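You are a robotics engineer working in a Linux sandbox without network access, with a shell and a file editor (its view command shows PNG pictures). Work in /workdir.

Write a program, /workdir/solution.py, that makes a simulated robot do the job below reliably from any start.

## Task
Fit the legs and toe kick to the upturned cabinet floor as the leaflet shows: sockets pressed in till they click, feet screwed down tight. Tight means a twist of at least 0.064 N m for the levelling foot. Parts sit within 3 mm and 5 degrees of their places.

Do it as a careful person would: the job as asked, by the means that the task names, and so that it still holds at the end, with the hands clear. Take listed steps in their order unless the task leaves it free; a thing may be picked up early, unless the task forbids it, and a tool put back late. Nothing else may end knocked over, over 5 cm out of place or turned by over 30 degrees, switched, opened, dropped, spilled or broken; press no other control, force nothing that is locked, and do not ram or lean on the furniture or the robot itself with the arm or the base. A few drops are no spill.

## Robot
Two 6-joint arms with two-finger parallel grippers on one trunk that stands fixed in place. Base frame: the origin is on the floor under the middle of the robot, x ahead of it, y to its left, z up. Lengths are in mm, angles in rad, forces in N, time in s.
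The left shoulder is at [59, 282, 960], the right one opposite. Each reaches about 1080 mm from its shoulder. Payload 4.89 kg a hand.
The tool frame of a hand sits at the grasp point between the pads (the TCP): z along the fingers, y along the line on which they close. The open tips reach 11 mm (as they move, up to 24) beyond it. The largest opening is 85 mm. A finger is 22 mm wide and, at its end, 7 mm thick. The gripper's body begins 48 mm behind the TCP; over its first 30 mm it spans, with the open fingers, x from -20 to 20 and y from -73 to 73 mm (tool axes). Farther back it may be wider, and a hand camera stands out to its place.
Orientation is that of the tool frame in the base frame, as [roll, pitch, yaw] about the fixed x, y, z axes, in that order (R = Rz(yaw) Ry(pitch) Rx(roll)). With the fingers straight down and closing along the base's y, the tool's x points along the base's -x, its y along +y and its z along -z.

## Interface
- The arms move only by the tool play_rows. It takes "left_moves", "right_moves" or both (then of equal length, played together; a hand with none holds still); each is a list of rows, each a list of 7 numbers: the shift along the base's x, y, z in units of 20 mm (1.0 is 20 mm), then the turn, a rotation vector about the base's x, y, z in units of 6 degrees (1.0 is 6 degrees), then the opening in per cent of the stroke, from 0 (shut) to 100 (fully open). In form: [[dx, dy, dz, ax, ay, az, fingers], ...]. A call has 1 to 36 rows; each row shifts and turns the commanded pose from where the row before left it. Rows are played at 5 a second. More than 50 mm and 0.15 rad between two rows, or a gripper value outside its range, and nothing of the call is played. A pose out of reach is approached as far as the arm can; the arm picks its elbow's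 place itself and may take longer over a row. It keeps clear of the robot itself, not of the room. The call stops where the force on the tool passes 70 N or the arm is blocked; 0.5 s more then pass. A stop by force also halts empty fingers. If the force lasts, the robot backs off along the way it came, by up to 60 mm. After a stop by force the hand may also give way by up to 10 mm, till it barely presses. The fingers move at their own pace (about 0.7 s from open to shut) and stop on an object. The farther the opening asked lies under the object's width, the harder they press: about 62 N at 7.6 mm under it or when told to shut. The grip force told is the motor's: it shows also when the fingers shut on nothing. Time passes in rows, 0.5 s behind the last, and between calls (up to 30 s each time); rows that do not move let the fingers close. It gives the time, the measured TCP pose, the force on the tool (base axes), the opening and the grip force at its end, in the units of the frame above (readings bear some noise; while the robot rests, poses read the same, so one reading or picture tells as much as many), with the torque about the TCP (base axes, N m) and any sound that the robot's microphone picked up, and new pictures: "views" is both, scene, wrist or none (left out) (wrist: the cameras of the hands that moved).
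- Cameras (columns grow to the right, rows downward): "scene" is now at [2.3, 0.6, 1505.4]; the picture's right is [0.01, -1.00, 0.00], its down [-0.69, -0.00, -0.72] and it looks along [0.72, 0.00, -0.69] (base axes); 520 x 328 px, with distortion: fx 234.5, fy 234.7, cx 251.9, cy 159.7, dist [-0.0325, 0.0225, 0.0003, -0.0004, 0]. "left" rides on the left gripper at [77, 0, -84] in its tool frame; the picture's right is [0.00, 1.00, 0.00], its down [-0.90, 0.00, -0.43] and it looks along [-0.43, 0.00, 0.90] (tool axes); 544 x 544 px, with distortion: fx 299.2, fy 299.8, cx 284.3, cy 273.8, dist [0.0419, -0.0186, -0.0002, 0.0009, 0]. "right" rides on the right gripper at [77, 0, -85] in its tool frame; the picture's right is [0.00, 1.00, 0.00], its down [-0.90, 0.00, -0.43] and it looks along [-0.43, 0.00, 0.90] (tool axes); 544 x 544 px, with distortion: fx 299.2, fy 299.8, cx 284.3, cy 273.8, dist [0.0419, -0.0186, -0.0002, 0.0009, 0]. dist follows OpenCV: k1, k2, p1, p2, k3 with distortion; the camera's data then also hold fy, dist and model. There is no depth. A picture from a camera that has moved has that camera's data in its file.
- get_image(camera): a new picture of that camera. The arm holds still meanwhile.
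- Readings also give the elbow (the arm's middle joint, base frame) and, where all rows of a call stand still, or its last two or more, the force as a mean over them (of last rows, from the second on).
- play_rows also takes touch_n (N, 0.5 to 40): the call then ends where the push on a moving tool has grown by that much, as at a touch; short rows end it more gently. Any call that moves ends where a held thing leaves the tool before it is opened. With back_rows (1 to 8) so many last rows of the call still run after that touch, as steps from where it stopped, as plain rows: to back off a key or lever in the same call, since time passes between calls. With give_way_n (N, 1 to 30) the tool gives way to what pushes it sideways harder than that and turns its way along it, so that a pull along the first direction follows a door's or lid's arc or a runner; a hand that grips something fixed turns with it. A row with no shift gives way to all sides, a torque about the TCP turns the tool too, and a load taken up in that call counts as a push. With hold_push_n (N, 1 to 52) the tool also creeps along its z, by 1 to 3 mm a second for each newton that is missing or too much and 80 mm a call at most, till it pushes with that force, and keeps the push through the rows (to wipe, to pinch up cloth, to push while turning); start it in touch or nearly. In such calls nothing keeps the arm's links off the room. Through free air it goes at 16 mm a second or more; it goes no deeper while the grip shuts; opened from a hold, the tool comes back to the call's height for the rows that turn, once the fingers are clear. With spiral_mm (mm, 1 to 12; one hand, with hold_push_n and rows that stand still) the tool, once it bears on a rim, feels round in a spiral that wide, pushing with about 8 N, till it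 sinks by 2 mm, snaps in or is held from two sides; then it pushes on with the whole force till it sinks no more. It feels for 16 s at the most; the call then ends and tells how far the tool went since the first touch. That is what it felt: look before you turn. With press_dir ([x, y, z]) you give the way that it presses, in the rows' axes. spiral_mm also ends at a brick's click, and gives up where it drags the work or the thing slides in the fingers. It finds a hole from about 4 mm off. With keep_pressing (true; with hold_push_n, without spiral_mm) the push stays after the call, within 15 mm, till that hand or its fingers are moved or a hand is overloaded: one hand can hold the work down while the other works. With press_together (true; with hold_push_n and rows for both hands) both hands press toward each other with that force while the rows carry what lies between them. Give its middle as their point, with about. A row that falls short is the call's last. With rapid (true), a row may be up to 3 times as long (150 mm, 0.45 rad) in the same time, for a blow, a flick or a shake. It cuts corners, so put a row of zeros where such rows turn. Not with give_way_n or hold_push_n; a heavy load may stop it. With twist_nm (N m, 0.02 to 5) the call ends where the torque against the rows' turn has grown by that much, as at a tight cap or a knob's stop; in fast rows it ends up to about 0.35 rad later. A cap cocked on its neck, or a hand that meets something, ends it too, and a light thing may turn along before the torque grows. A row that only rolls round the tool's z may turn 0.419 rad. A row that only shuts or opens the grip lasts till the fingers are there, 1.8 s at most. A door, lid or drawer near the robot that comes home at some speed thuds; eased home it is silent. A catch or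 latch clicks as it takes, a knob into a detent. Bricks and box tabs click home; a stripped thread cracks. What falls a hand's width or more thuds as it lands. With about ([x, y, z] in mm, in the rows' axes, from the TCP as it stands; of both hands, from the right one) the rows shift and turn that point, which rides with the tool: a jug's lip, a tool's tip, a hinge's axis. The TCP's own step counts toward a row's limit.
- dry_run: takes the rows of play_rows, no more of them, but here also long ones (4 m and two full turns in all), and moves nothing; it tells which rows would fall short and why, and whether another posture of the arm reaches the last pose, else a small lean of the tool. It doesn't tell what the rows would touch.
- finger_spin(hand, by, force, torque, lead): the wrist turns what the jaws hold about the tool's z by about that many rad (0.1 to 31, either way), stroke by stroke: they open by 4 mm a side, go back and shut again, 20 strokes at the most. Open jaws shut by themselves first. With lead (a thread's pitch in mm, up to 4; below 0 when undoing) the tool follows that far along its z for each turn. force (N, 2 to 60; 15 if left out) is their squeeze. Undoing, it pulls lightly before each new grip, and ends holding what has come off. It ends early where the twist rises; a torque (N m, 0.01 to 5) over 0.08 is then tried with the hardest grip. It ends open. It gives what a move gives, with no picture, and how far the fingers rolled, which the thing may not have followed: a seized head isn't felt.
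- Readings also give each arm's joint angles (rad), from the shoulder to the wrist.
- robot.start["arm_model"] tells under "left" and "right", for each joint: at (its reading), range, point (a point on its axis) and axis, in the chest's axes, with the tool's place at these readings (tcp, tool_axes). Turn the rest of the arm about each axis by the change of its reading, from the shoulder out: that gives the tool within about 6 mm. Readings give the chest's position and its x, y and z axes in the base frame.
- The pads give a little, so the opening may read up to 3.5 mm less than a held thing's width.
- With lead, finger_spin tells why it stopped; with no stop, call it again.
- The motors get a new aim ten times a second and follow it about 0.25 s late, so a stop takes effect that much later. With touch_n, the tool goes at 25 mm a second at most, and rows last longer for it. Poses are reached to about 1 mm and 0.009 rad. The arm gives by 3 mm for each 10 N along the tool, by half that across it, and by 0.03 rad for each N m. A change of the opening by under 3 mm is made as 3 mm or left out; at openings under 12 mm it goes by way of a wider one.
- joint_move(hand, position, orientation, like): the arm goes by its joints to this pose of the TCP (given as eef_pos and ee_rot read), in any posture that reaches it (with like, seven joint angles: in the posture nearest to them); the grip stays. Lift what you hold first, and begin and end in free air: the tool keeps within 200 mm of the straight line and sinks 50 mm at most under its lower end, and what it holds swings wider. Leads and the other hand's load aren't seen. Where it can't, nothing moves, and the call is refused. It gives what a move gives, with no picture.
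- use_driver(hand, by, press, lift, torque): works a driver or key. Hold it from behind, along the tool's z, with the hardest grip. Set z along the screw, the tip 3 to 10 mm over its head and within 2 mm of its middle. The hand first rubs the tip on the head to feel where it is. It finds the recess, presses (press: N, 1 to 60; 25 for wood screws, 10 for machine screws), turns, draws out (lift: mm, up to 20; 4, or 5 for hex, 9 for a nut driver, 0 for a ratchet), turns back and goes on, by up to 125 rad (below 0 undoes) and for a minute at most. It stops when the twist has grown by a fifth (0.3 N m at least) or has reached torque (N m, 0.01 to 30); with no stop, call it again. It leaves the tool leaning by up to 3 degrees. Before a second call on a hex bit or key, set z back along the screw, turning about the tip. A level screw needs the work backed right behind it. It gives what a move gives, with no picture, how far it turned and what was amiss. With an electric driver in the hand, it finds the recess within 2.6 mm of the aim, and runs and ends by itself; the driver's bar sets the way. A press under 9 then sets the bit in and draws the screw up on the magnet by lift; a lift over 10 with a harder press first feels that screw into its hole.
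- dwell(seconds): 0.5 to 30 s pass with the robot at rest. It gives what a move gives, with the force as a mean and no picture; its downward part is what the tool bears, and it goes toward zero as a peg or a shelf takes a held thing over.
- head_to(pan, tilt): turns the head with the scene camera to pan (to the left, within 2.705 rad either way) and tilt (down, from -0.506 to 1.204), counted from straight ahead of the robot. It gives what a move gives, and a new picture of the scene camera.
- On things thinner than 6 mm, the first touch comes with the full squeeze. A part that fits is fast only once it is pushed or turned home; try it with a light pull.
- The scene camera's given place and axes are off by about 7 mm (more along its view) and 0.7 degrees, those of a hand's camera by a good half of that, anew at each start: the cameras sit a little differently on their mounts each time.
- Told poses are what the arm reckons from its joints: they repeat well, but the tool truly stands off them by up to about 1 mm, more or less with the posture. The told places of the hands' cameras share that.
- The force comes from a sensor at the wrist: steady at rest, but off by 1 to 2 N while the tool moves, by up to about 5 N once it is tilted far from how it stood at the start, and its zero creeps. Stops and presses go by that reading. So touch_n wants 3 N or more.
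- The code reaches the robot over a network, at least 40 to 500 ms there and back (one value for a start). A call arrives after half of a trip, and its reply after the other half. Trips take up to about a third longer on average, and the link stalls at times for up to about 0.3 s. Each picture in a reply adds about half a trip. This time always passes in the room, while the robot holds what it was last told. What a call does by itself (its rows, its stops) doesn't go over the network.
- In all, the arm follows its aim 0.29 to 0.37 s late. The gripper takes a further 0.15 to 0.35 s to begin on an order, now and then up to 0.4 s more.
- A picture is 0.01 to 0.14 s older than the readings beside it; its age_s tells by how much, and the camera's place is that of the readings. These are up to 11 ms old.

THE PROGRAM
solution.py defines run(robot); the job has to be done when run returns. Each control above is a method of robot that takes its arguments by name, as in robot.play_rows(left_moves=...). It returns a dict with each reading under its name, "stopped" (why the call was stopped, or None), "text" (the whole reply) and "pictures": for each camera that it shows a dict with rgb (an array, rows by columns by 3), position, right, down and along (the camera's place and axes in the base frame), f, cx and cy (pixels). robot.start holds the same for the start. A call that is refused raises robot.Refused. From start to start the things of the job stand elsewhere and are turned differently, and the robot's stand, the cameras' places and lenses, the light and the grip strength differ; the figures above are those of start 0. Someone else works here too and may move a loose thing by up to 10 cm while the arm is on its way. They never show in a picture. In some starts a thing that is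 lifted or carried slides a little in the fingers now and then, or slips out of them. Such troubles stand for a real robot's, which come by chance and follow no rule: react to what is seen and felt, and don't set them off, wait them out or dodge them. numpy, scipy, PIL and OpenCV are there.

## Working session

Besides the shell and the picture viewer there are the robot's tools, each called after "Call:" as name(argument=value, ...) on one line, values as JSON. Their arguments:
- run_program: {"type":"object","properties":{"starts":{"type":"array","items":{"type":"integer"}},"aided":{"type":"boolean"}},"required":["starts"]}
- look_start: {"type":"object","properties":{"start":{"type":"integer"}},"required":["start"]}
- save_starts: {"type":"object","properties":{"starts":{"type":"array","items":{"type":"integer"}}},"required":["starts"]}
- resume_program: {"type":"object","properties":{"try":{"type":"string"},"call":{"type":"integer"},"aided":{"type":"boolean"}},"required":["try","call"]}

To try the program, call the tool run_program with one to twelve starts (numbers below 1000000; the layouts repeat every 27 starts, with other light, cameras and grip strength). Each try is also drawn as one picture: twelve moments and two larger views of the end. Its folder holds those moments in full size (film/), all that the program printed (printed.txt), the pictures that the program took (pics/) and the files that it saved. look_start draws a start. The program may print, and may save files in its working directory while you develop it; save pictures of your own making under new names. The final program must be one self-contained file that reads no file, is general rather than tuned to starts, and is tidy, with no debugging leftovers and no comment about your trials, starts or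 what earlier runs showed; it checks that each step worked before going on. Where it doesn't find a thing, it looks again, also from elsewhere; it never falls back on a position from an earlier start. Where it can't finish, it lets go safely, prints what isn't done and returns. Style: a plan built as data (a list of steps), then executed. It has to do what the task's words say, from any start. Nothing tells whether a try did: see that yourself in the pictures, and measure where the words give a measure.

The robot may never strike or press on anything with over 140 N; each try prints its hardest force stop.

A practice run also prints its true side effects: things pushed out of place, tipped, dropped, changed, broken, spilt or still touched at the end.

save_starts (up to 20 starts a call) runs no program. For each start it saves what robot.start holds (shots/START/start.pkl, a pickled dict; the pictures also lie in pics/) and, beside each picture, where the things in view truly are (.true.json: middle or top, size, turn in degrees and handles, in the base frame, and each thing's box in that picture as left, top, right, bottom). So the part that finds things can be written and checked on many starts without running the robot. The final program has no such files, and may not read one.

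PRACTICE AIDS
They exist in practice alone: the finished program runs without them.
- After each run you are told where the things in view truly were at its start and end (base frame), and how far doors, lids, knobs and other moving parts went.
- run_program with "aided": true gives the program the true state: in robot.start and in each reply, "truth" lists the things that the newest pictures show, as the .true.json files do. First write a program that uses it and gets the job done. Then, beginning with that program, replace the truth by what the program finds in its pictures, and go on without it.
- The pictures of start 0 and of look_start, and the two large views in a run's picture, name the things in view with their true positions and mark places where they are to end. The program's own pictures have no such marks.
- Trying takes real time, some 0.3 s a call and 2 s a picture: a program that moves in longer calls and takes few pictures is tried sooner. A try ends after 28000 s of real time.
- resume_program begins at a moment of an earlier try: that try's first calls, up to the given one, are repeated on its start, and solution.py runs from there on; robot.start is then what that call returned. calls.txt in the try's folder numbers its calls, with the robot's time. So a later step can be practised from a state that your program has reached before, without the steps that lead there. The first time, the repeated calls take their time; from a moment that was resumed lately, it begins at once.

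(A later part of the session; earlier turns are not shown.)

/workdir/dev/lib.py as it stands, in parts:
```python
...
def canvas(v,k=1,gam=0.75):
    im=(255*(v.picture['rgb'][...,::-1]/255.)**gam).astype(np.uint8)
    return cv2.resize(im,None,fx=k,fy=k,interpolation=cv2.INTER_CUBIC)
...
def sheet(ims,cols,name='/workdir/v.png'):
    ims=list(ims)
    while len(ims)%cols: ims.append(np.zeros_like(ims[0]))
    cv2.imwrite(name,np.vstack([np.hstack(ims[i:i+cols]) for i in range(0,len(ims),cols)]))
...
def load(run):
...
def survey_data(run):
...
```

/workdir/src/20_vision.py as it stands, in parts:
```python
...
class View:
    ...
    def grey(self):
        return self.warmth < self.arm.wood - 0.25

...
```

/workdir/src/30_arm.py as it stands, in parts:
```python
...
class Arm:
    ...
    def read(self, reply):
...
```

```bash
cd /workdir; cat dev/lib.py dev/rec.py dev/e7.py dev/t3.py; ls dev runs
```

```text
import pickle,sys,glob,time,os
for _f in sorted(glob.glob('/workdir/src/*.py')):
    exec(compile(open(_f).read(),_f,'exec'))
np.set_printoptions(suppress=True,precision=2,linewidth=200)
class FakeArm:
    def __init__(s,pose,width,mount=None): s.pose,s.width,s.mount=pose,width,np.eye(4) if mount is None else mount
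def oldview(pic,mount=None):
    return View(pic,FakeArm(frame(pic['R'],pic['p']),pic.get('w') or 85,mount))
def canvas(v,k=1,gam=0.75):
    im=(255*(v.picture['rgb'][...,::-1]/255.)**gam).astype(np.uint8)
    return cv2.resize(im,None,fx=k,fy=k,interpolation=cv2.INTER_CUBIC)
def dots(im,uv,k=1,col=(0,255,0),r=6):
    for p in (uv+0.5)*k-0.5: cv2.circle(im,(int(p[0]*8),int(p[1]*8)),r,col,-1,cv2.LINE_AA,3)
def draw(v,things,k=1,hand=False,others=None,text=None):
    im=canvas(v,k)
    for t in things: dots(im,v.pixels(v.shown(t,things if others is None else others)[0]),k)
    if hand:
        m=cv2.resize(v.silhouette([v.gripper]).astype(np.uint8),None,fx=k,fy=k,interpolation=cv2.INTER_NEAREST)
        cv2.drawContours(im,cv2.findContours(m,cv2.RETR_LIST,cv2.CHAIN_APPROX_NONE)[0],-1,(0,0,255),1)
    im=np.ascontiguousarray(im[::-1,::-1])
    if text: cv2.putText(im,text,(4,16),0,0.55,(0,255,255),2)
    return im
def crop(v,t,others=(),size=240,text=None,show=True,extra=()):
    uv=v.pixels(carried(t.pose,t.kind.corners)); c=(uv.min(0)+uv.max(0))/2; h=np.ptp(uv,axis=0).max()/2+12; k=size/(2*h)
    A=np.array([[-k,0,size/2+k*c[0]],[0,-k,size/2+k*c[1]]])
    im=cv2.warpAffine(canvas(v,1,0.65),A,(size,size),flags=cv2.INTER_CUBIC)
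    if show: dots(im,v.pixels(v.shown(t,others)[0])@A[:,:2].T+A[:,2],r=7)
    for e in extra: dots(im,v.pixels(v.shown(e,others)[0])@A[:,:2].T+A[:,2],r=6,col=(0,0,255))
    if text: cv2.putText(im,text,(3,14),0,0.42,(0,255,255),1)
    return im
def sheet(ims,cols,name='/workdir/v.png'):
    ims=list(ims)
    while len(ims)%cols: ims.append(np.zeros_like(ims[0]))
    cv2.imwrite(name,np.vstack([np.hstack(ims[i:i+cols]) for i in range(0,len(ims),cols)]))
def desc(T): return '(%.1f %.1f %.1f | yaw %.1f tilt %.1f)'%(*T[:3,3],yaw_of(T)/DEG,angle_between(T[:3,2],Z)/DEG)
def mdesc(m): return str(m[:3,3].round(2))+str((turn_between(np.eye(4),m)/DEG).round(2))
def load(run):
    d=run if os.path.isdir(run) else glob.glob(f'/workdir/runs/{run}')[0]
    out=[]
    with open(d+'/log.pkl','rb') as f:
        while True:
            try: n,a,r=pickle.load(f)
            except EOFError: break
            for p in r['pictures'].values(): p['rgb']=cv2.imdecode(p['rgb'],1)
            out.append((n,a,r))
    return out
def mkview(r,side,mount=None):
    R=Rotation.from_euler('xyz',r[side+'_ee_rot']).as_matrix()
    return View(r['pictures'][side],FakeArm(frame(R,r[side+'_eef_pos']),r[side+'_grip_width'],mount))
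KN={'leg socket':SOCKET,'cabinet leg':LEG,'toe kick clip':CLIP,'levelling foot':FOOT,'toe kick board':BOARD,'cabinet floor panel':PANEL}
CEN={SOCKET:[0,0,10],LEG:[0,0,42.5],CLIP:[-7,0,17],FOOT:[0,0,18],BOARD:[4,0,51.5],PANEL:[0,0,-9]}
def truth_pose(t):
    k=KN[t['name']]; return shift(t['centre'])@turn(Z,(t['yaw']+90)*DEG)@shift(-np.array(CEN[k],float))
def survey_data(run):
    f=f'/tmp/sd_{run}.pkl'
    L=load(run); D={}; T={}
    for n,a,r in L:
        for t in r.get('truth') or []:
            if t['name'] in KN: T[(t['name'],tuple(t['centre']))]=t
    C=pickle.load(open(f,'rb')) if os.path.exists(f) else {}
    for side in ('left','right'):
        R=[r for n,a,r in L[1:] if side in r['pictures']]
        if side not in C:
            V=[mkview(r,side) for r in R[:4]]; C[side]=calibrated(V,spot_panel(V[:1]))
        D[side]=[mkview(r,side,C[side][0]) for r in R],C[side][1],C[side][0]
        V=D[side][0]; w=wood_level(V[:4],Thing(PANEL,C[side][1]))
        for v in V: v.arm.wood=w
    pickle.dump(C,open(f,'wb'))
    return D,list(T.values())
STARTS=(1,2,4,5,6,8,11,12,13,14,17,20)


import pickle as _pickle


class _Recorder:
    def __init__(self, robot):
        self._robot, self.Refused, self.start = robot, robot.Refused, robot.start
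        self._save('start', {}, robot.start)

    def _save(self, name, asked, reply):
        reply = dict(reply)
        reply['pictures'] = {k: {**v, 'rgb': cv2.imencode('.png', v['rgb'])[1]} for k, v in (reply.get('pictures') or {}).items()}
        with open('log.pkl', 'ab') as f:
            _pickle.dump((name, asked, reply), f)

    def __getattr__(self, name):
        def call(**asked):
            reply = getattr(self._robot, name)(**asked)
            self._save(name, asked, reply)
            return reply
        return call


_run = run


def run(robot):
    _run(_Recorder(robot))
def run(robot):
    arms = [Arm(robot, 'left'), Arm(robot, 'right')]
    def look(A, point, yaw=0):
        goal = A.pointing_down(np.array(point, float), yaw)
        A.play(A.through([goal]), rest=2, views='wrist')
        if not A.at(goal): print('not there', A.name, point, A.stopped)
        return View(A.reply['pictures'][A.name], A)
    arms[1].play(arms[1].through([arms[1].parking()]))
    for A in arms:
        s = A.side
        V = [look(A, [690, s * 20, 975])]
        panel = spot_panel(V); x, y, _ = place_of(panel)
        V += [look(A, [x + dx, y + s * dy, z], s * yaw * DEG) for dx, dy, z, yaw in ((-60, 20, 950, 90), (-10, 100, 950, -90), (-20, 110, 900, -20))]
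        A.mount, panel = calibrated(V, panel); x, y, _ = place_of(panel)
        for dx, dy in ((-110, 250), (10, 250), (120, 270), (130, 480), (10, 490), (-110, 480)):
            look(A, [x + dx, y + s * dy, 960])
        A.play(A.through([A.parking()]))
exec(open('/workdir/dev/lib.py').read())
ims=[]; TRACE=[]
for st in map(int,sys.argv[1:]):
    D,T=survey_data(f'010_start{st}')
    for side,(V,panel,m) in D.items():
        s=1 if side=='left' else -1; c=place_of(panel); known=[Thing(LEAFLET,panel)]
        low=np.array([c[0]-230,min(c[1]+s*140,c[1]+s*560),743]); high=np.array([c[0]+350,max(c[1]+s*140,c[1]+s*560),850])
        V=V[2:]; t0=time.time()
        if s>0:
            b,mer=spot_board(V,low,high,known)
            if b: known.append(b)
        t0=time.time(); L=grey_lumps(V,low,high,known); print(st,side,len(L),'lumps %.1fs'%(time.time()-t0))
        for l in L:
            l=l[grey_votes(V,l,known)>=2]
            if len(l)<250 or l[:,2].min()>785: continue
            TRACE.clear(); t0=time.time(); th,mer=identify(l,[SOCKET,LEG,CLIP,FOOT],V,known); dt=time.time()-t0
            if th is None: print('   none',len(l),l.mean(0)); continue
            cen=carried(th.pose,np.array([CEN[th.kind]],float))[0]
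            t=min(T,key=lambda t:length(cen-t['centre'])); per=360/(th.kind.symmetry or 1e9)
            same=[i for i,x in enumerate(TRACE) if x[5].kind is th.kind and angle_between(axis_of(x[5].pose),axis_of(th.pose))<8*DEG and length(x[5].middle-th.middle)<3]
            rest=[x[4] for i,x in enumerate(TRACE) if i not in same]
            print('  ',len(l),th.kind.name,'%.2f vs %.2f'%(mer,max(rest+[0])),same[:3],'e%.1f'%(TRACE[same[0]][0]-TRACE[0][0]),'' if KN[t['name']] is th.kind else 'WRONG '+t['name'],(cen-t['centre']).round(1),'tilt %.0f/%d'%(angle_between(axis_of(th.pose),Z)/DEG,t['tilt']),'dy %.0f'%wrapped(yaw_of(th.pose)/DEG-t['yaw']-90,per))
            ims.append(crop(best_views(V,th.middle,known)[0],th,known,200,'%d %s %.2f'%(st,th.kind.name,mer)))
            if mer>0.5: known.append(th)
sheet(ims,10)
dev:
base.py
cal1.py
crop.py
e1.py
e2.py
e3.py
e4.py
e5.py
e6.py
e7.py
fit1.py
fit2.py
fit3.py
geo0.py
lib.py
m1.py
rec.py
show.py
t1.py
t2.py
t3.py
t4.py
t5.py
t_arm.py
t_cal.py
t_ik.py

runs:
003_start2
004_start0
005_start0
006_start0
007_start0
008_start1
008_start11
008_start13
008_start14
008_start17
008_start19
008_start2
008_start20
008_start22
008_start4
008_start5
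008_start6
009_start0
010_start1
010_start11
010_start12
010_start13
010_start14
010_start17
010_start2
010_start20
010_start4
010_start5
010_start6
010_start8
```

```bash
cd /workdir; cat dump.py; python dump.py 0 1 2 4 5 6 8 11 12 13 14 17 2>&1 | head -230; ls shots
```

```text
import json,pickle,sys
for i in map(int,sys.argv[1:]):
    s=pickle.load(open(f'shots/{i}/start.pkl','rb'))
    T={}
    for c in ('scene','left','right'):
        for t in json.load(open(f'shots/{i}/pics/000_{c}.true.json'))['things']:
            T[(t['name'],tuple(t['centre']))]=t
    print('==',i,'L',[round(v) for v in s['left_eef_pos']],'R',[round(v) for v in s['right_eef_pos']], s['head pan, tilt'])
    last=None
    for k in sorted(T):
        t=T[k]
        if k[0]!=last: print('\n  ' if last else '  ',k[0].split()[-1],end=': ',sep='')
        last=k[0]
        print('(%d,%d,%d y%d%s)'%(*t['centre'],t['yaw'],' t%d'%t['tilt'] if t['tilt'] else ''),end=' ')
    print()
== 0 L [717, 282, 1008] R [408, -593, 1008] [0.007, 0.761]
  panel: (825,-20,759 y-90) 
  leg: (787,-392,793 y-100) (851,-424,793 y47) (880,-340,793 y-90) (993,-330,793 y96) 
  socket: (710,205,770 y-90) (710,300,770 y-90) (789,317,770 y-157) (800,205,770 y-90) 
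  foot: (658,-243,768 y33) (668,-401,768 y-179) (807,-273,768 y-12) (988,-419,768 y2) 
  board: (825,381,801 y180) 
  clip: (905,221,766 y-52) (923,300,766 y-90) 
== 1 L [596, 386, 1019] R [541, -145, 1090] [-0.019, 0.798]
  panel: (775,30,759 y-90) 
  leg: (830,-290,793 y-90) (835,-348,793 y64) (906,-386,793 y-95) (938,-218,793 y-173) 
  socket: (612,253,770 y-12 t1) (660,350,770 y-90) (768,481,760 y-177) (776,246,770 y0 t2) 
  foot: (652,-291,768 y44) (737,-383,768 y-40) (738,-176,768 y-3) (946,-287,768 y-126) 
  board: (775,431,801 y180) 
  clip: (856,249,766 y66) (938,324,766 y-107) 
== 2 L [594, 303, 1012] R [591, -221, 1078] [-0.037, 0.78]
  panel: (775,-20,759 y-90) 
  leg: (830,-340,793 y-90) (845,-207,792 y5) (905,-381,793 y52) (997,-297,756 y-100 t90) 
  socket: (616,296,770 y3 t1) (660,205,770 y-90) (728,316,770 y-4 t3) (974,292,760 y120 t26) 
  foot: (605,-385,768 y111) (640,-214,768 y-166) (766,-369,768 y5) (777,-221,768 y-59) 
  board: (775,381,801 y180) 
  clip: (846,215,766 y-111) (877,282,766 y80) 
== 4 L [680, 352, 1064] R [566, -238, 995] [-0.054, 0.789]
  panel: (775,-70,759 y-90) 
  leg: (733,-489,793 y160) (799,-466,793 y172) (830,-390,793 y-90) (992,-468,756 y-89 t90) 
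  socket: (660,155,770 y-90) (660,250,770 y-90) (750,250,770 y-90) (826,139,769 y-26) 
  foot: (615,-473,768 y95) (634,-312,768 y-66) (775,-392,768 y-177) (780,-313,768 y175) 
  board: (775,331,801 y180) 
  clip: (861,393,762 y-19 t11) (945,256,766 y-81) 
== 5 L [518, 214, 1088] R [406, -609, 997] [-0.07, 0.651]
  leg: (740,-390,793 y179) (886,-429,793 y-36) (944,-263,792 y-10) (1090,-432,756 y-94 t90) 
  socket: (710,155,770 y-90) (727,246,770 y-171) (800,155,770 y-90) (815,240,770 y44) 
  foot: (670,-303,768 y93) (684,-459,768 y-143) (818,-302,768 y-152) (820,-463,768 y92) 
  board: (825,331,801 y180) 
  clip: (943,278,766 y-95) (957,148,766 y-136) 
== 6 L [626, 306, 1066] R [583, -213, 1080] [-0.059, 0.726]
  panel: (825,-70,759 y-90) 
  leg: (688,-448,793 y141) (880,-390,793 y-90) (900,-439,793 y-9) (951,-253,792 y-105) 
  socket: (710,155,770 y-90) (710,250,770 y-90) (800,250,770 y-90) (866,155,769 y-21) 
  foot: (678,-361,768 y-19) (790,-300,768 y-90) (814,-466,768 y28) (1015,-397,764 y113 t21) 
  board: (825,331,801 y180) 
  clip: (965,216,766 y95) (973,131,766 y-179) 
== 8 L [532, 178, 1077] R [385, -621, 1021] [-0.093, 0.757]
  leg: (818,-483,793 y71) (830,-390,793 y-90) (834,-264,792 y159) (921,-465,793 y124) 
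  socket: (660,155,770 y-90) (660,250,770 y-90) (750,155,770 y-90) (750,250,770 y-90) 
  foot: (631,-475,768 y59) (644,-375,768 y-117) (727,-434,768 y153) (968,-349,763 y-139 t18) 
  board: (775,331,801 y180) 
  clip: (859,144,766 y-60) (957,227,765 y43 t19) 
== 11 L [529, 184, 1091] R [622, -348, 1050] [-0.082, 0.771]
  panel: (775,-70,759 y-90) 
  leg: (607,-302,793 y177) (793,-392,793 y-44) (912,-263,792 y-60) (939,-321,793 y-41) 
  socket: (617,222,769 y81 t26) (697,125,769 y66 t26) (750,250,770 y-90) (792,136,770 y162 t1) 
  foot: (637,-441,768 y-91) (714,-369,768 y87) (742,-265,768 y-158) (885,-483,768 y-56) 
  board: (775,331,801 y180) 
  clip: (873,250,766 y-90) (901,133,766 y137) 
== 12 L [702, 378, 1041] R [637, -286, 1094] [-0.019, 0.763]
  hinge: (732,742,835 y179) 
  leg: (712,-364,793 y31) (843,-413,793 y13) (931,-256,792 y164) (971,-444,793 y-103) 
  socket: (667,254,769 y55 t26) (684,144,770 y164 t3) (800,250,770 y-90) (1011,256,760 y-86) 
  foot: (659,-288,768 y71) (679,-472,768 y8) (756,-480,768 y48) (817,-268,768 y49) 
  board: (825,331,801 y180) 
  clip: (892,148,766 y-33) (924,231,766 y144) 
== 13 L [593, 236, 1035] R [551, -260, 1095] [0.099, 0.651]
  panel: (825,-20,759 y-90) 
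  leg: (654,-346,793 y99) (880,-340,793 y-90) (915,-408,793 y103) (1079,-357,756 y-95 t90) 
  socket: (710,300,770 y-52) (751,207,769 y-96 t26) (800,300,770 y-90) (867,194,769 y-102) 
  foot: (713,-252,768 y136) (749,-438,768 y-178) (799,-321,768 y-48) (924,-196,768 y1) 
  board: (825,381,801 y180) 
  clip: (764,434,762 y-91 t17) (962,300,766 y-144) 
== 14 L [573, 271, 1040] R [598, -220, 1004] [0.079, 0.789]
  panel: (775,30,759 y-90) 
  leg: (779,-232,793 y21) (830,-290,793 y-90) (836,-380,793 y55) (841,-164,792 y27) 
  socket: (587,184,760 y90 t26) (660,255,770 y-90) (660,350,770 y-90) (759,367,770 y-87) 
  foot: (631,-202,768 y1) (686,-362,768 y-160) (711,-250,768 y149) (965,-338,764 y171 t22) 
  board: (775,431,801 y180) 
  clip: (912,329,766 y-21) (917,225,766 y57) 
== 17 L [592, 354, 1006] R [417, -569, 1102] [0.014, 0.794]
  panel: (775,30,759 y-90) 
  leg: (830,-290,793 y-90) (900,-200,793 y-90) (943,-351,793 y68) (1020,-246,756 y97 t90) 
  socket: (588,343,765 y111 t50) (660,255,770 y-90) (772,289,770 y38 t4) (959,359,764 y62 t23) 
  foot: (631,-344,768 y131) (653,-243,768 y-158) (741,-235,768 y-171) (860,-375,768 y-74) 
  board: (775,431,801 y180) 
  clip: (862,336,766 y56) (873,255,766 y-90) 
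0
1
10
11
12
13
14
15
16
17
18
19
2
20
21
22
23
24
25
26
27
28
29
3
30
31
32
33
34
35
36
37
38
39
4
5
6
7
8
9
```

```bash
cd /workdir; cat dev/e5.py dev/e6.py; cat runs/007_start0/printed.txt | head -150
```

```text
def reachable(A, p, yaw, lean=0):
    while lean < 45 and ik(A.side, np.array(p, float), tool(yaw, lean))[1] < 12: lean += 5
    return tool(yaw, lean)
def run(robot):
    L, Rr = Arm(robot, 'left'), Arm(robot, 'right')
    things = {}
    def snap(A, name):
        r = shot(A, name)
        for t in r['truth']: things[(t['name'], tuple(t['centre']))] = t
    for A, sg in ((L, 1), (Rr, -1)):
        for i, yaw in enumerate((0, -90, 90)):
            A.go([780, sg * 70, 950], tool(sg * yaw), step=48, turn=0.14 if i == 0 else 0.4, hold=1); snap(A, A.side + 'cal%d' % i)
        for i, (x, y, lean) in enumerate(((690, 250, 0), (690, 450, 0), (920, 440, 15), (910, 240, 15))):
            A.go([x, sg * y, 960], tool(0, lean), step=48, hold=1); snap(A, A.side + 'sur%d' % i)
        kinds = ('leg socket', 'toe kick clip') if sg > 0 else ('cabinet leg', 'levelling foot')
        todo = [t for t in things.values() if t['name'] in kinds]
        todo.sort(key=lambda t: -(t['tilt'] + 20 * (t['centre'][2] < 762) + 3 * ('clip' in t['name'])))
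        for i, t in enumerate(sorted(todo[:4 if sg > 0 else 2], key=lambda t: -t['centre'][0])):
            x, y, z = t['centre']
            R = reachable(A, [x - 20, y, 885], 0)
            p = np.array([x, y, z]) - R[:, 2] * (885 - z) / -R[2, 2]
            A.go(p, R, step=48, hold=1); snap(A, A.side + 'near%d' % i)
        A.go([600, sg * 380, 980], DOWN, step=48)
    pickle.dump(list(things.values()), open('things.pkl', 'wb'))
def turn(A, ang, n, axis_xy=None, lead=3.0, hold=0, **kw):
    dz = -lead * ang / (2 * math.pi)
    rows = [[0, 0, dz / n / 20, 0, 0, -ang / n / rad(6), A.grip]] * n + [[0, 0, 0, 0, 0, 0, A.grip]] * hold
    return A.play(rows, **kw)
def state(A, xy):
    r = A.robot.get_image(camera='scene')
    print('      ', near(r, 'foot', xy), tr(r, 'panel'))
def brief(A, tag):
    r = A.r
    print(tag, 't=%.1f' % r['clock'], A.p.round(1), 'q6 %.1f' % math.degrees(r[A.side + '_joint angles'][6]), 'F', A.f, 'Tz %.3f' % A.t[2], A.w, r[A.side + '_grip_force'], (r['stopped'] or '')[:70], r.get('heard', ''))
def run(robot):
    L, A = Arm(robot, 'left'), Arm(robot, 'right')
    r = robot.dwell(seconds=0.5); A.take(r); L.take(r); A.grip = 52
    xy = [805, -125]; z0 = A.p[2]
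    brief(A, 'start')
    total = 0
    def stroke(a, n):
        nonlocal total
        turn(A, a, n, twist_nm=0.15); total += a; brief(A, 'turn %.2f' % total)
    def back(a):
        A.play([[0, 0, 0, 0, 0, 0, 76]] + [[0, 0, 0, 0, 0, 0.4 / rad(6), 76]] * int(a / 0.4) + [[0, 0, 0, 0, 0, 0, 76], [0, 0, 0, 0, 0, 0, 52]]); A.grip = 52; brief(A, 'back')
    stroke(2.8, 7); state(A, xy)
    back(5.61); stroke(5.6, 14); state(A, xy)
    back(5.61); stroke(5.6, 14); state(A, xy)
    back(5.61); stroke(3.6, 9); state(A, xy)
    for i in range(30):
        turn(A, 0.07, 1, hold=3); total += 0.07; brief(A, 'step %.2f' % total)
        if abs(A.t[2]) > 0.4: break
    state(A, xy)
    A.go(grip=76); brief(A, 'open'); A.go(grip=52); brief(A, 'shut')
    for i in range(4):
        turn(A, 0.02, 1, hold=3); brief(A, 'again')
    state(A, xy)
    A.go(grip=80); A.go(A.p + [0, 0, 70]); carry(A, [650, -300, 1000], DOWN)
    # second foot with a leaning tool
    R = tool(30, 20); xy = [806, 85]
    pick(A, [668, -401, 790], R, 80)
    carry(A, [*xy, 908], R, 950); print(near(shot(A, 'foot'), 'foot', xy))
    A.go(A.p - [0, 0, 25], step=3, touch_n=4); brief(A, 'touch'); state(A, xy)
    A.go(A.p - [0, 0, 2], hold=2); brief(A, 'load')
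    A.grip = 52
    turn(A, 0.84, 6); brief(A, 'turn'); total = 0.84
    for k in range(12):
        A.play([[0, 0, 0, 0, 0, 0, 76]] + [[0, 0, 0, 0, 0, 0.14 / rad(6), 76]] * 14 + [[0, 0, 0, 0, 0, 0, 76], [0, 0, 0, 0, 0, 0, 52]]); brief(A, 'back')
        r = turn(A, 1.96, 14, twist_nm=0.15); brief(A, 'lean turn')
        if r['stopped']: break
    state(A, xy)
    A.go(grip=80); A.go(A.p + [0, 0, 70]); carry(A, [650, -300, 1000], DOWN)
    r = robot.get_image(camera='scene'); print(tr(r, 'panel'), tr(r, 'clip'), tr(r, 'foot'))
grip t=8.8 p [709.7 204.2 793.3] rv [-0.1  0.  -0. ] F [-0.2  0.1  0.4] T [-0.02 -0.02  0.02] w 36.0 59.5 None {}
[([806.0, 85.0, 793.0], -90.0, 0)]
push45 t=34.8 p [804.7  85.8 804.8] rv [-0.3 -0.1  0.5] F [-3.3  1.1  6.5] T [-0.14 -0.02 -0.37] w 36.0 60.6 None {}
   >> the left tool went since the first touch: [-0.4, 0.9, -2.9] ['the left tool went since the first touch']
eased t=35.8 p [804.7  85.7 804.8] rv [-0.2 -0.1  0.2] F [-1.5  0.6  3.2] T [-0.15 -0.01 -0.06] w 36.0 60.7 None {}
[([805.0, 86.0, 782.0], -90.0, 0)]
grip t=48.6 p [710.1 300.2 792.8] rv [ -3.  -11.7 -29.9] F [-0.6 -0.2 -0.2] T [ 0.03 -0.11  0.04] w 41.6 60.5 None {}
[([805.0, -126.0, 793.0], -90.0, 0)]
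push45 t=63.5 p [ 803.4 -126.5  799. ] rv [ -3.1 -12.3 -29.9] F [-3.8 -0.2  0.9] T [-0.25 -0.18  0.02] w 41.6 60.5 stopped in row 9 (left hand): it sank and bears again, or is held from two sides; the commanded pose is now the measured one {'heard': 'snap'}
   >> the left tool went since the first touch: [-1.7, -1.2, -10.8] | heard: snap | stopped in row 9 (left hand): it sank and bears again, or is held from two sides; the commanded pose is now the measured one ['the left tool went since the first touch', 'heard', 'stopped in row 9 (left hand)']
eased t=64.5 p [ 803.4 -126.5  799. ] rv [ -3.1 -12.3 -29.9] F [-1.  -0.7  0.6] T [0.13 0.01 0.1 ] w 41.6 60.2 None {}
[([804.0, -126.0, 778.0], -90.0, 0)]
grip t=85.4 p [ 787.2 -391.8  815.5] rv [-0.1 -0.2 -9.8] F [-0.2  0.5  0.8] T [-0.05 -0.05  0.01] w 32.0 62.2 None {}
[([805.0, -125.0, 844.0], -91.0, 0), ([804.0, -126.0, 778.0], -90.0, 0)]
touch t=93.6 p [ 805.1 -124.9  860.6] rv [ 0.   0.1 -0.2] F [-1.1 -0.6  0. ] T [ 0.01 -0.05  0.01] w 32.0 61.5 stopped in row 5 (right hand): the force on the tool changed by as much as was asked; the commanded pose now lies on the row's line, as far along as the tool got {}
push8 t=97.1 p [ 803.9 -125.6  844. ] rv [-0.3 -0.2 -0.3] F [-0.4  0.1  1.3] T [-0.03 -0.08  0.02] w 32.0 61.8 stopped in row 9 (right hand): it sank and bears again, or is held from two sides; the commanded pose is now the measured one {}
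   >> the right tool went since the first touch: [-1.1, -0.3, -16.0] | stopped in row 9 (right hand): it sank and bears again, or is held from two sides; the commanded pose is now the measured one ['the right tool went since the first touch', 'stopped in row 9 (right hand)']
push20 t=99.8 p [ 804.1 -125.6  843.9] rv [-0.2 -0.2 -0.2] F [-4.  -2.2 19.5] T [0.08 0.2  0.05] w 32.0 61.7 None {}
push35 t=102.3 p [ 804.3 -125.5  843.8] rv [-0.2 -0.4 -0.2] F [-8.6 -3.7 34.5] T [-0.1   0.31  0.04] w 32.0 61.6 None {}
eased t=103.3 p [ 803.7 -125.8  843.9] rv [-0.1 -0.7 -0.3] F [ 4.3  1.8 14. ] T [0.   0.   0.01] w 32.0 62.2 None {}
[([803.0, -126.0, 821.0], -91.0, 0), ([804.0, -126.0, 778.0], -90.0, 0)]
grip t=116.1 p [ 879.8 -340.   814.6] rv [ 0.  -0.1  0.2] F [0.  0.6 0.4] T [-0.1  -0.02  0.01] w 32.0 61.7 None {}
[([805.0, 85.0, 845.0], -91.0, 0), ([805.0, 84.0, 782.0], -90.0, 0)]
touch t=126.7 p [805.   84.9 847.8] rv [-0.2 -0.1 -0.3] F [-1.3  0.5  0.7] T [-0.12 -0.15  0.02] w 32.0 61.7 stopped in row 9 (right hand): the force on the tool changed by as much as was asked; the commanded pose now lies on the row's line, as far along as the tool got {}
push8 t=144.1 p [806.1  85.9 846.7] rv [-0.6  0.3 -0.2] F [-3.1 -4.2  7.8] T [-0.47  0.29  0.04] w 32.0 61.6 None {}
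   >> the right tool went since the first touch: [1.2, 1.0, -0.7] ['the right tool went since the first touch']
push20 t=146.7 p [806.1  85.8 846.6] rv [-0.6  0.1 -0.3] F [-3.4 -4.3 19.4] T [-0.56  0.35  0.02] w 32.0 61.7 None {}
push35 t=149.3 p [806.1  85.5 842.8] rv [-0.3 -0.1 -0.3] F [ -8.7 -10.7  35.1] T [-0.41  0.37  0.02] w 32.0 62.4 None {'heard': 'snap'}
   >> heard: snap ['heard']
eased t=150.3 p [805.7  85.3 843. ] rv [-0.1 -0.5 -0.3] F [ 3.3  0.1 15. ] T [-0.02 -0.01  0.03] w 32.0 61.7 None {}
[([806.0, 85.0, 821.0], -91.0, 0), ([806.0, 85.0, 778.0], -91.0, 0)]
grip t=169.9 p [930.1 300.1 775.6] rv [-0.1 -0.1 -0.2] F [ 0.2 -0.3  0.8] T [0.03 0.03 0.03] w 42.0 60.8 None {}
[([798.0, 85.0, 885.0], -89.0, 0)]
touch t=181.7 p [805.4  84.8 824. ] rv [0.1 0.2 0.4] F [-0.3  0.   0.7] T [ 0.   -0.06  0.01] w 42.0 60.9 stopped in row 19 (left hand): the force on the tool changed by as much as was asked; the commanded pose now lies on the row's line, as far along as the tool got {}
push8 t=199.1 p [806.6  87.  823.8] rv [0.1 0.2 0.1] F [-7.1 -2.6  9. ] T [0.06 0.06 0.08] w 42.0 60.1 None {}
   >> the left tool went since the first touch: [1.3, 2.1, -0.3] ['the left tool went since the first touch']
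push20 t=201.7 p [807.   86.7 823.8] rv [0.1 0.2 0.1] F [-10.4   0.1  21. ] T [0.   0.27 0.06] w 42.0 60.8 None {}
eased t=202.7 p [806.1  86.9 823.8] rv [ 0.1 -0.1  0.1] F [ 0.5 -1.6  7.2] T [-0.08  0.    0.  ] w 42.0 60.3 None {}
[([799.0, 87.0, 815.0], -89.0, 0)]
grip t=215.2 p [909.5 225.5 775.5] rv [  2.8 -14.6  18. ] F [-0.6  0.3 -0.6] T [-0.04 -0.09  0.01] w 41.2 61.2 None {}
[([799.0, -125.0, 886.0], -90.0, 1)]
touch t=225.2 p [ 804.8 -124.8  872.4] rv [ -2.7 -14.8 -19.9] F [-0.7  0.3 -0.9] T [-0.05 -0.13  0.04] w 41.2 61.0 stopped in row 8 (left hand): the force on the tool changed by as much as was asked; the commanded pose now lies on the row's line, as far along as the tool got {}
push8 t=245.6 p [ 803.9 -123.6  823.6] rv [ -3.2 -15.2 -20.1] F [-4.9 -4.9  9.5] T [ 0.06 -0.06  0.13] w 40.8 58.1 None {}
   >> the left tool went since the first touch: [-0.6, 1.4, -1.0] ['the left tool went since the first touch']
push20 t=248.2 p [ 804.1 -123.6  823.5] rv [ -3.  -15.5 -19.4] F [-5.7 -3.9 20.8] T [-0.01  0.13  0.02] w 40.8 58.7 None {}
eased t=249.2 p [ 803.9 -123.7  823.5] rv [ -2.9 -15.6 -19.5] F [ 0.8 -3.4  8.9] T [-0.14 -0.22  0.08] w 40.8 58.8 None {}
[([798.0, -124.0, 815.0], -93.0, 0)]
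grip t=268.9 p [ 806.3 -272.8  788.5] rv [ 0.   0.1 -0. ] F [0.  0.7 1. ] T [-0.09  0.02  0.01] w 48.8 60.5 None {}
[([806.0, -125.0, 888.0], -12.0, 0)]
touch t=277.9 p [ 804.7 -124.5  895.2] rv [-0.1 -0.1  0. ] F [-0.9  0.   1.1] T [-0.04  0.04  0.01] w 48.8 60.9 stopped in row 10 (right hand): the force on the tool changed by as much as was asked; the commanded pose now lies on the row's line, as far along as the tool got {}
[([805.0, -125.0, 875.0], -12.0, 0)]
push6 t=280.7 p [ 804.9 -124.5  895.2] rv [-0.1 -0.1  0. ] F [-1.7  0.1  6.6] T [-0.11  0.15  0.02] w 48.8 60.4 None {}
[([805.0, -125.0, 875.0], -12.0, 0)]
spin t=336.8 p [ 804.5 -125.1  893.9] rv [ 0.2 -0.8 32.7] F [-0.4  0.6  0.2] T [-0.09 -0.05  0.01] w 71.2 0.1 None {}
   >> fingers rolled: 12.008 | strokes: 6 ['fingers rolled', 'strokes']
[([805.0, -125.0, 869.0], 22.0, 0)]
spin t=379.5 p [ 803.  -125.5  892.3] rv [ 0.1 -1.3 30. ] F [-0.9  0.4 -0.4] T [-0.08 -0.13  0.01] w 71.6 0.1 the twist at the wrist rose to the torque asked for {}
   >> fingers rolled: 7.103 | strokes: 5 | stopped: the twist at the wrist rose to the torque asked for ['fingers rolled', 'strokes']
[([804.0, -126.0, 866.0], -28.0, 0)]
spin t=393.6 p [ 802.6 -125.1  892.8] rv [ 0.2 -1.3 24.5] F [ 0.4  0.8 -0.3] T [-0.12  0.06  0.  ] w 71.2 0.1 the twist at the wrist rose to the torque asked for {}
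   >> fingers rolled: 0.017 | strokes: 2 | stopped: the twist at the wrist rose to the torque asked for ['fingers rolled', 'strokes']
[([803.0, -125.0, 866.0], -30.0, 0)]
```

View /workdir/start0/pics/000_scene.png

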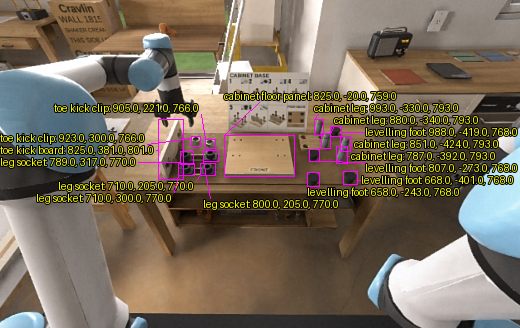

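```bash
cd /workdir; cat > dev/odd.py <<'EOF'
import json,pickle,sys,os
for i in range(40):
    T={}
    for c in ('scene','left','right'):
        for t in json.load(open(f'shots/{i}/pics/000_{c}.true.json'))['things']:
            T[(t['name'],tuple(t['centre']))]=t
    b=[t for t in T.values() if 'board' in t['name']]
    cx,cy=b[0]['centre'][0],b[0]['centre'][1]-401
    out=[]
    for k,t in sorted(T.items()):
        n=k[0].split()[-1]
        if n not in('leg','socket','foot','clip'): continue
        x,y,z=t['centre']
        nom={'leg':793,'socket':770,'foot':768,'clip':766}[n]
        if t['tilt']>5 or abs(z-nom)>2 or abs(y-cy)>440 or (y-cy>340) or x>1000: out.append('%s(%d,%d,%d t%d)'%(n,x-cx,y-cy,z,t['tilt']))
    cnt={n:sum(k[0].endswith(n) for k in T) for n in('leg','socket','foot','clip')}
    print(i,int(cx),int(cy),''.join(map(str,cnt.values())),' '.join(out))
EOF
python dev/odd.py; python - <<'EOF'
import json
print(json.load(open('/workdir/shots/0/pics/000_scene.true.json')).keys())
d=json.load(open('/workdir/shots/0/pics/000_scene.true.json'))
for k,v in d.items():
    if k!='things': print(k,str(v)[:1500])
print(d['things'][0], d['things'][5])
EOF
```

```text
0 825 -20 4442 
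1 775 30 4442 socket(-7,451,760 t0)
2 775 -20 4442 leg(222,-277,756 t90) socket(199,312,760 t26)
3 825 -20 4442 clip(180,248,765 t18)
4 775 -70 4442 leg(217,-398,756 t90) clip(86,463,762 t11)
5 825 -70 4442 leg(265,-362,756 t90) clip(118,348,766 t0)
6 825 -70 4442 foot(190,-327,764 t21)
7 775 -70 4442 
8 775 -70 4442 foot(193,-279,763 t18) clip(182,297,765 t19)
9 775 -70 4442 foot(191,-394,764 t20)
10 775 30 4442 leg(244,-293,756 t90)
11 775 -70 4442 socket(-158,292,769 t26) socket(-78,195,769 t26)
12 825 -70 4442 socket(-158,324,769 t26) socket(186,326,760 t0)
13 825 -20 4442 leg(254,-337,756 t90) socket(-74,227,769 t26) clip(-61,454,762 t17)
14 775 30 4442 socket(-188,154,760 t26) foot(190,-368,764 t22)
15 775 -70 3442 leg(245,-322,756 t90) socket(-165,229,769 t26) socket(-125,346,770 t0)
16 825 -20 4442 socket(-145,197,769 t26) clip(-27,453,763 t17)
17 775 30 4442 leg(245,-276,756 t90) socket(-187,313,765 t50) socket(184,329,764 t23)
18 825 30 4442 clip(189,335,763 t14)
19 775 -20 4442 socket(-170,240,765 t18)
20 775 -70 4442 socket(-170,323,769 t26) clip(-186,222,763 t22) clip(144,341,766 t0)
21 775 -20 4442 clip(-8,458,762 t14)
22 775 -20 4442 socket(-186,216,764 t32)
23 775 -20 4442 leg(235,-397,756 t90) socket(-7,347,770 t0) clip(187,316,763 t17)
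24 775 -20 4442 leg(218,-275,756 t90) clip(198,332,762 t11)
25 825 -20 4442 socket(-126,341,770 t0) socket(15,215,769 t26)
26 775 30 4442 leg(242,-259,756 t90)
27 825 -20 4442 
28 775 30 4442 socket(-7,451,760 t0)
29 775 -20 4442 leg(222,-277,756 t90) socket(199,312,760 t26)
30 825 -20 4442 clip(180,248,765 t18)
31 775 -70 4442 leg(217,-398,756 t90) clip(86,463,762 t11)
32 825 -70 4442 leg(265,-362,756 t90) clip(118,348,766 t0)
33 825 -70 4442 foot(190,-327,764 t21)
34 775 -70 4442 
35 775 -70 4442 foot(193,-278,763 t18) clip(182,297,765 t19)
36 775 -70 4442 foot(191,-394,764 t20)
37 775 30 4442 leg(244,-292,756 t90)
38 775 -70 4442 socket(-158,292,769 t26) socket(-78,195,769 t26)
39 825 -70 4442 socket(-158,324,769 t26) socket(186,326,760 t0)
dict_keys(['time_s', 'things'])
time_s 0.0
{'name': 'toe kick board', 'centre': [825.0, 381.0, 801.0], 'size': [300.0, 24.0, 104.0], 'yaw': 180.0, 'tilt': 0, 'foot_top_z': [749.0, 853.0], 'box': [158, 119, 183, 179]} {'name': 'toe kick clip', 'centre': [905.0, 221.0, 766.0], 'size': [42.0, 56.0, 34.0], 'yaw': -52.0, 'tilt': 0, 'foot_top_z': [749.0, 783.0], 'box': [205, 139, 215, 148]}
```

```bash
cd /workdir; (time python dev/t3.py 2 4 5 6 8 > /tmp/a.txt 2>&1; cp v.png v1.png) 2>&1 | grep real & sleep 5; time python dev/t3.py 11 12 14 20 > /tmp/b.txt 2>&1; cp v.png v2.png; wait; cat /tmp/a.txt /tmp/b.txt
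```

```text
real	0m43.498s
2 left 8 lumps 0.8s
   4558 socket 0.77 vs 0.48 [0, 1] e0.0  [ 0.   1.  -0.2] tilt 1/0 dy 0
   4241 socket 0.74 vs 0.47 [0] e0.0  [-0.4  0.9 -0.1] tilt 3/3 dy 0
   3434 socket 0.80 vs 0.52 [2, 8, 9] e0.1  [-0.7  0.8 -0. ] tilt 27/26 dy -1
   4854 socket 0.77 vs 0.62 [0, 4] e0.0  [ 0.1  1.2 -0.3] tilt 1/1 dy -0
   1889 clip 0.88 vs 0.77 [0, 1, 2] e0.0  [-0.1  1.3  0.4] tilt 1/0 dy 0
   991 clip 0.65 vs 0.46 [5] e1.9  [1.8 0.7 1.8] tilt 6/0 dy 0
2 right 11 lumps 1.1s
   3307 foot 0.56 vs 0.32 [0, 2, 3] e0.0  [-1.6 -0.6 -1.2] tilt 1/0 dy -0
   2930 foot 0.65 vs 0.32 [0, 1, 3] e0.0  [-1.7 -0.2 -0.8] tilt 1/0 dy 0
   3112 leg 0.69 vs 0.60 [2, 3] e0.4  [-2.2 -0.4 -0.1] tilt 90/90 dy 5
   2857 leg 0.66 vs 0.58 [0] e0.0  [-1.4 -0.5  0.4] tilt 0/0 dy 6
   3690 foot 0.63 vs 0.34 [0, 2, 3] e0.0  [-0.9  0.5  0.5] tilt 0/0 dy -0
   2592 leg 0.65 vs 0.57 [0] e0.0  [-1.2 -0.6 -0.2] tilt 0/0 dy -10
   2278 leg 0.56 vs 0.52 [0] e0.0  [-1.   0.1 -0.6] tilt 0/0 dy -3
   3731 socket 0.34 vs 0.30 [9] e4.1 WRONG cabinet leg [44.8 46.5 17.6] tilt 84/90 dy -79
   3509 foot 0.60 vs 0.35 [0, 1, 4] e0.0  [-1.1 -0.1 -0.9] tilt 2/0 dy -0
4 left 11 lumps 1.0s
   12895 clip 0.47 vs 0.46 [11] e5.1  [-34.8 -74.5 -34.1] tilt 19/11 dy 117
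Traceback (most recent call last):
  File "/workdir/dev/t3.py", line 23, in <module>
    ims.append(crop(best_views(V,th.middle,known)[0],th,known,200,'%d %s %.2f'%(st,th.kind.name,mer)))
                    ~~~~~~~~~~~~~~~~~~~~~~~~~~~~~^^^
IndexError: list index out of range
11 left 11 lumps 1.2s
   4083 socket 0.70 vs 0.35 [0, 1, 3] e0.0  [ 0.5 -1.1 -0.3] tilt 3/1 dy 0
   4283 socket 0.72 vs 0.31 [0, 1, 2] e0.0  [ 1.3 -1.5 -0.1] tilt 1/0 dy 0
   4279 socket 0.72 vs 0.38 [0, 3] e0.0  [ 1.1 -1.   0.1] tilt 27/26 dy 0
   7466 socket 0.23 vs 0.23 [6] e1.5 WRONG toe kick board [16.1 -4.2 -4.1] tilt 163/0 dy -1
   2324 clip 0.57 vs 0.52 [5] e0.6  [ 5.9 -1.8 -8.1] tilt 153/0 dy 68
   4577 socket 0.76 vs 0.40 [0, 2, 3] e0.0  [ 1.9 -1.  -0.2] tilt 27/26 dy -1
   1740 clip 0.86 vs 0.51 [0, 2, 5] e0.0  [ 1.4 -1.3  0.7] tilt 0/0 dy -0
11 right 8 lumps 1.6s
   3164 foot 0.78 vs 0.38 [0, 1, 3] e0.0  [0.3 1.1 0.3] tilt 0/0 dy 0
   3454 foot 0.77 vs 0.40 [0, 2, 3] e0.0  [ 0.2  1.2 -0.4] tilt 1/0 dy 0
   4399 leg 0.74 vs 0.63 [0] e0.0  [ 0.6  1.4 -0.1] tilt 1/0 dy 2
   3197 foot 0.79 vs 0.35 [0, 1, 2] e0.0  [ 0.5  1.  -0.3] tilt 1/0 dy -0
   2483 leg 0.75 vs 0.66 [0] e0.0  [1.2 1.3 0.1] tilt 0/0 dy 5
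   3502 foot 0.77 vs 0.46 [0, 2, 3] e0.0  [ 0.5  1.1 -0.3] tilt 0/0 dy -0
   2559 leg 0.55 vs 0.45 [6] e1.5  [ 0.5  1.3 -5.1] tilt 177/0 dy 28
   1951 leg 0.80 vs 0.64 [5] e2.0  [ 0.3  1.1 -0.2] tilt 0/0 dy 0
12 left 7 lumps 0.7s
   4393 socket 0.82 vs 0.43 [0, 1, 3] e0.0  [ 0.8 -0.2 -0.1] tilt 1/0 dy -0
   4642 socket 0.71 vs 0.31 [0, 1, 2] e0.0  [ 0.9  0.  -0.1] tilt 1/0 dy 0
   4859 socket 0.77 vs 0.50 [0, 3, 9] e0.0  [ 1.3  0.1 -0.3] tilt 3/3 dy -0
   1695 clip 0.86 vs 0.44 [0, 1, 2] e0.0  [1.3 0.2 0.3] tilt 0/0 dy 0
   4386 socket 0.76 vs 0.45 [0, 4, 5] e0.0  [ 1.   0.4 -0.6] tilt 27/26 dy 0
   1063 clip 0.82 vs 0.58 [0, 2, 4] e0.0  [1.  0.7 0.5] tilt 1/0 dy 0
12 right 8 lumps 0.6s
   3517 foot 0.74 vs 0.37 [0, 1, 2] e0.0  [-1.2  1.   0. ] tilt 1/0 dy -0
   3642 leg 0.72 vs 0.62 [0] e0.0  [-0.6  1.   0.4] tilt 0/0 dy -11
   2824 leg 0.76 vs 0.62 [0] e0.0  [-0.6  1.2 -0.2] tilt 0/0 dy 1
   3129 foot 0.76 vs 0.33 [0, 1, 2] e0.0  [-0.7  1.1 -0.2] tilt 1/0 dy -0
   2673 leg 0.77 vs 0.61 [0] e0.0  [-0.3  1.  -0.3] tilt 0/0 dy 0
   3497 foot 0.79 vs 0.39 [0, 1, 3] e0.0  [-0.7  1.   0.1] tilt 1/0 dy -0
   2777 leg 0.78 vs 0.69 [0] e0.0  [-0.5  1.1  0.1] tilt 0/0 dy -2
   2952 foot 0.68 vs 0.66 [0, 7] e0.0  [-1.   1.  -1.8] tilt 2/0 dy 0
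14 left 9 lumps 0.7s
   5136 socket 0.70 vs 0.43 [0, 3, 4] e0.0  [ 1.1 -2.7 -0.3] tilt 1/0 dy 0
   4720 socket 0.66 vs 0.31 [0, 1, 2] e0.0  [ 1.2 -3.2 -0. ] tilt 1/0 dy 1
   4559 socket 0.69 vs 0.41 [0, 4] e0.0  [ 1.2 -2.7 -1.2] tilt 0/0 dy 0
   3291 clip 0.79 vs 0.74 [0] e0.0  [ 0.5 -2.2  0.9] tilt 0/0 dy 1
   1973 clip 0.76 vs 0.50 [0, 1, 2] e0.0  [ 1.7 -1.9 -0.8] tilt 0/0 dy 1
   4750 clip 0.38 vs 0.37 [10] e0.8 WRONG leg socket [0.9 1.5 7.3] tilt 141/26 dy -90
14 right 12 lumps 0.6s
   6306 leg 0.35 vs 0.34 [3] e0.9 WRONG levelling foot [ 76.1 127.6 -10.6] tilt 93/22 dy 14
   2857 leg 0.78 vs 0.65 [0] e0.0  [ 0.8 -0.6  1. ] tilt 0/0 dy 5
   3148 foot 0.76 vs 0.57 [0] e0.0  [-0.  -0.6  0.3] tilt 23/22 dy 0
   3198 foot 0.72 vs 0.38 [0, 1, 2] e0.0  [ 0.8 -0.  -0.7] tilt 1/0 dy 0
   2518 leg 0.72 vs 0.61 [0] e0.0  [ 0.5 -0.5 -0.1] tilt 0/0 dy -25
   3128 foot 0.73 vs 0.37 [0, 2, 3] e0.0  [ 0.6 -0.2 -0.9] tilt 0/0 dy 0
   2345 leg 0.77 vs 0.66 [0, 10] e0.0  [ 1.  -0.3 -0. ] tilt 0/0 dy 3
   2302 leg 0.74 vs 0.63 [0, 10] e0.0  [ 0.7 -0.7 -0. ] tilt 0/0 dy -2
   3497 foot 0.76 vs 0.41 [0, 3, 4] e0.0  [ 1.2  0.1 -0.5] tilt 1/0 dy 0
   none 301 [1105.   -201.1   763.16]
   258 clip 0.43 vs 0.43 [2] e0.3 WRONG levelling foot [ 51.3 147.7  24.9] tilt 42/22 dy 136
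20 left 8 lumps 0.7s
   4384 socket 0.66 vs 0.45 [0, 2, 3] e0.0  [-0.6  0.7 -0.4] tilt 0/0 dy 0
   5483 socket 0.62 vs 0.40 [0, 2, 3] e0.0  [-0.6  0.8  0.1] tilt 1/0 dy -1
   3812 socket 0.65 vs 0.43 [0, 1, 2] e0.0  [-0.7  1.2 -0.9] tilt 2/2 dy -1
   4476 socket 0.72 vs 0.51 [0, 3, 5] e0.0  [-0.   0.3 -1.1] tilt 27/26 dy 0
   1779 clip 0.79 vs 0.59 [0, 1, 2] e0.0  [-0.3  1.   0.8] tilt 1/0 dy -1
   2694 clip 0.83 vs 0.69 [1, 2] e0.2  [-0.9  0.8  0.6] tilt 23/22 dy -0
   1399 leg 0.40 vs 0.39 [1, 3] e0.0 WRONG leg socket [133.2  11.  -22.2] tilt 85/0 dy 13
Traceback (most recent call last):
  File "/workdir/dev/t3.py", line 23, in <module>
    ims.append(crop(best_views(V,th.middle,known)[0],th,known,200,'%d %s %.2f'%(st,th.kind.name,mer)))
                    ~~~~~~~~~~~~~~~~~~~~~~~~~~~~~^^^
IndexError: list index out of range
real	1m57.573s
user	2m45.556s
sys	0m1.629s
```

```bash
cd /workdir; cat > dev/t6.py <<'EOF'
exec(open('/workdir/dev/lib.py').read())
ims=[]
for a in sys.argv[1:]:
    st,side,idx=a.split(':')
    D,T=survey_data(f'010_start{st}')
    V=D[side][0]
    for i in map(int,idx.split(',')):
        v=V[i]; im=canvas(v)
        cv2.drawContours(im,cv2.findContours(v.grey.astype(np.uint8),cv2.RETR_LIST,cv2.CHAIN_APPROX_NONE)[0],-1,(0,0,255),1)
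        im=np.ascontiguousarray(im[::-1,::-1]); cv2.putText(im,f'{st} {side} {i}',(4,16),0,0.55,(0,255,255),2); ims.append(im)
sheet(ims,3)
EOF
python dev/t6.py 4:left:5,7,8 11:left:5,8 14:left:4
```

```text
(no output)
```

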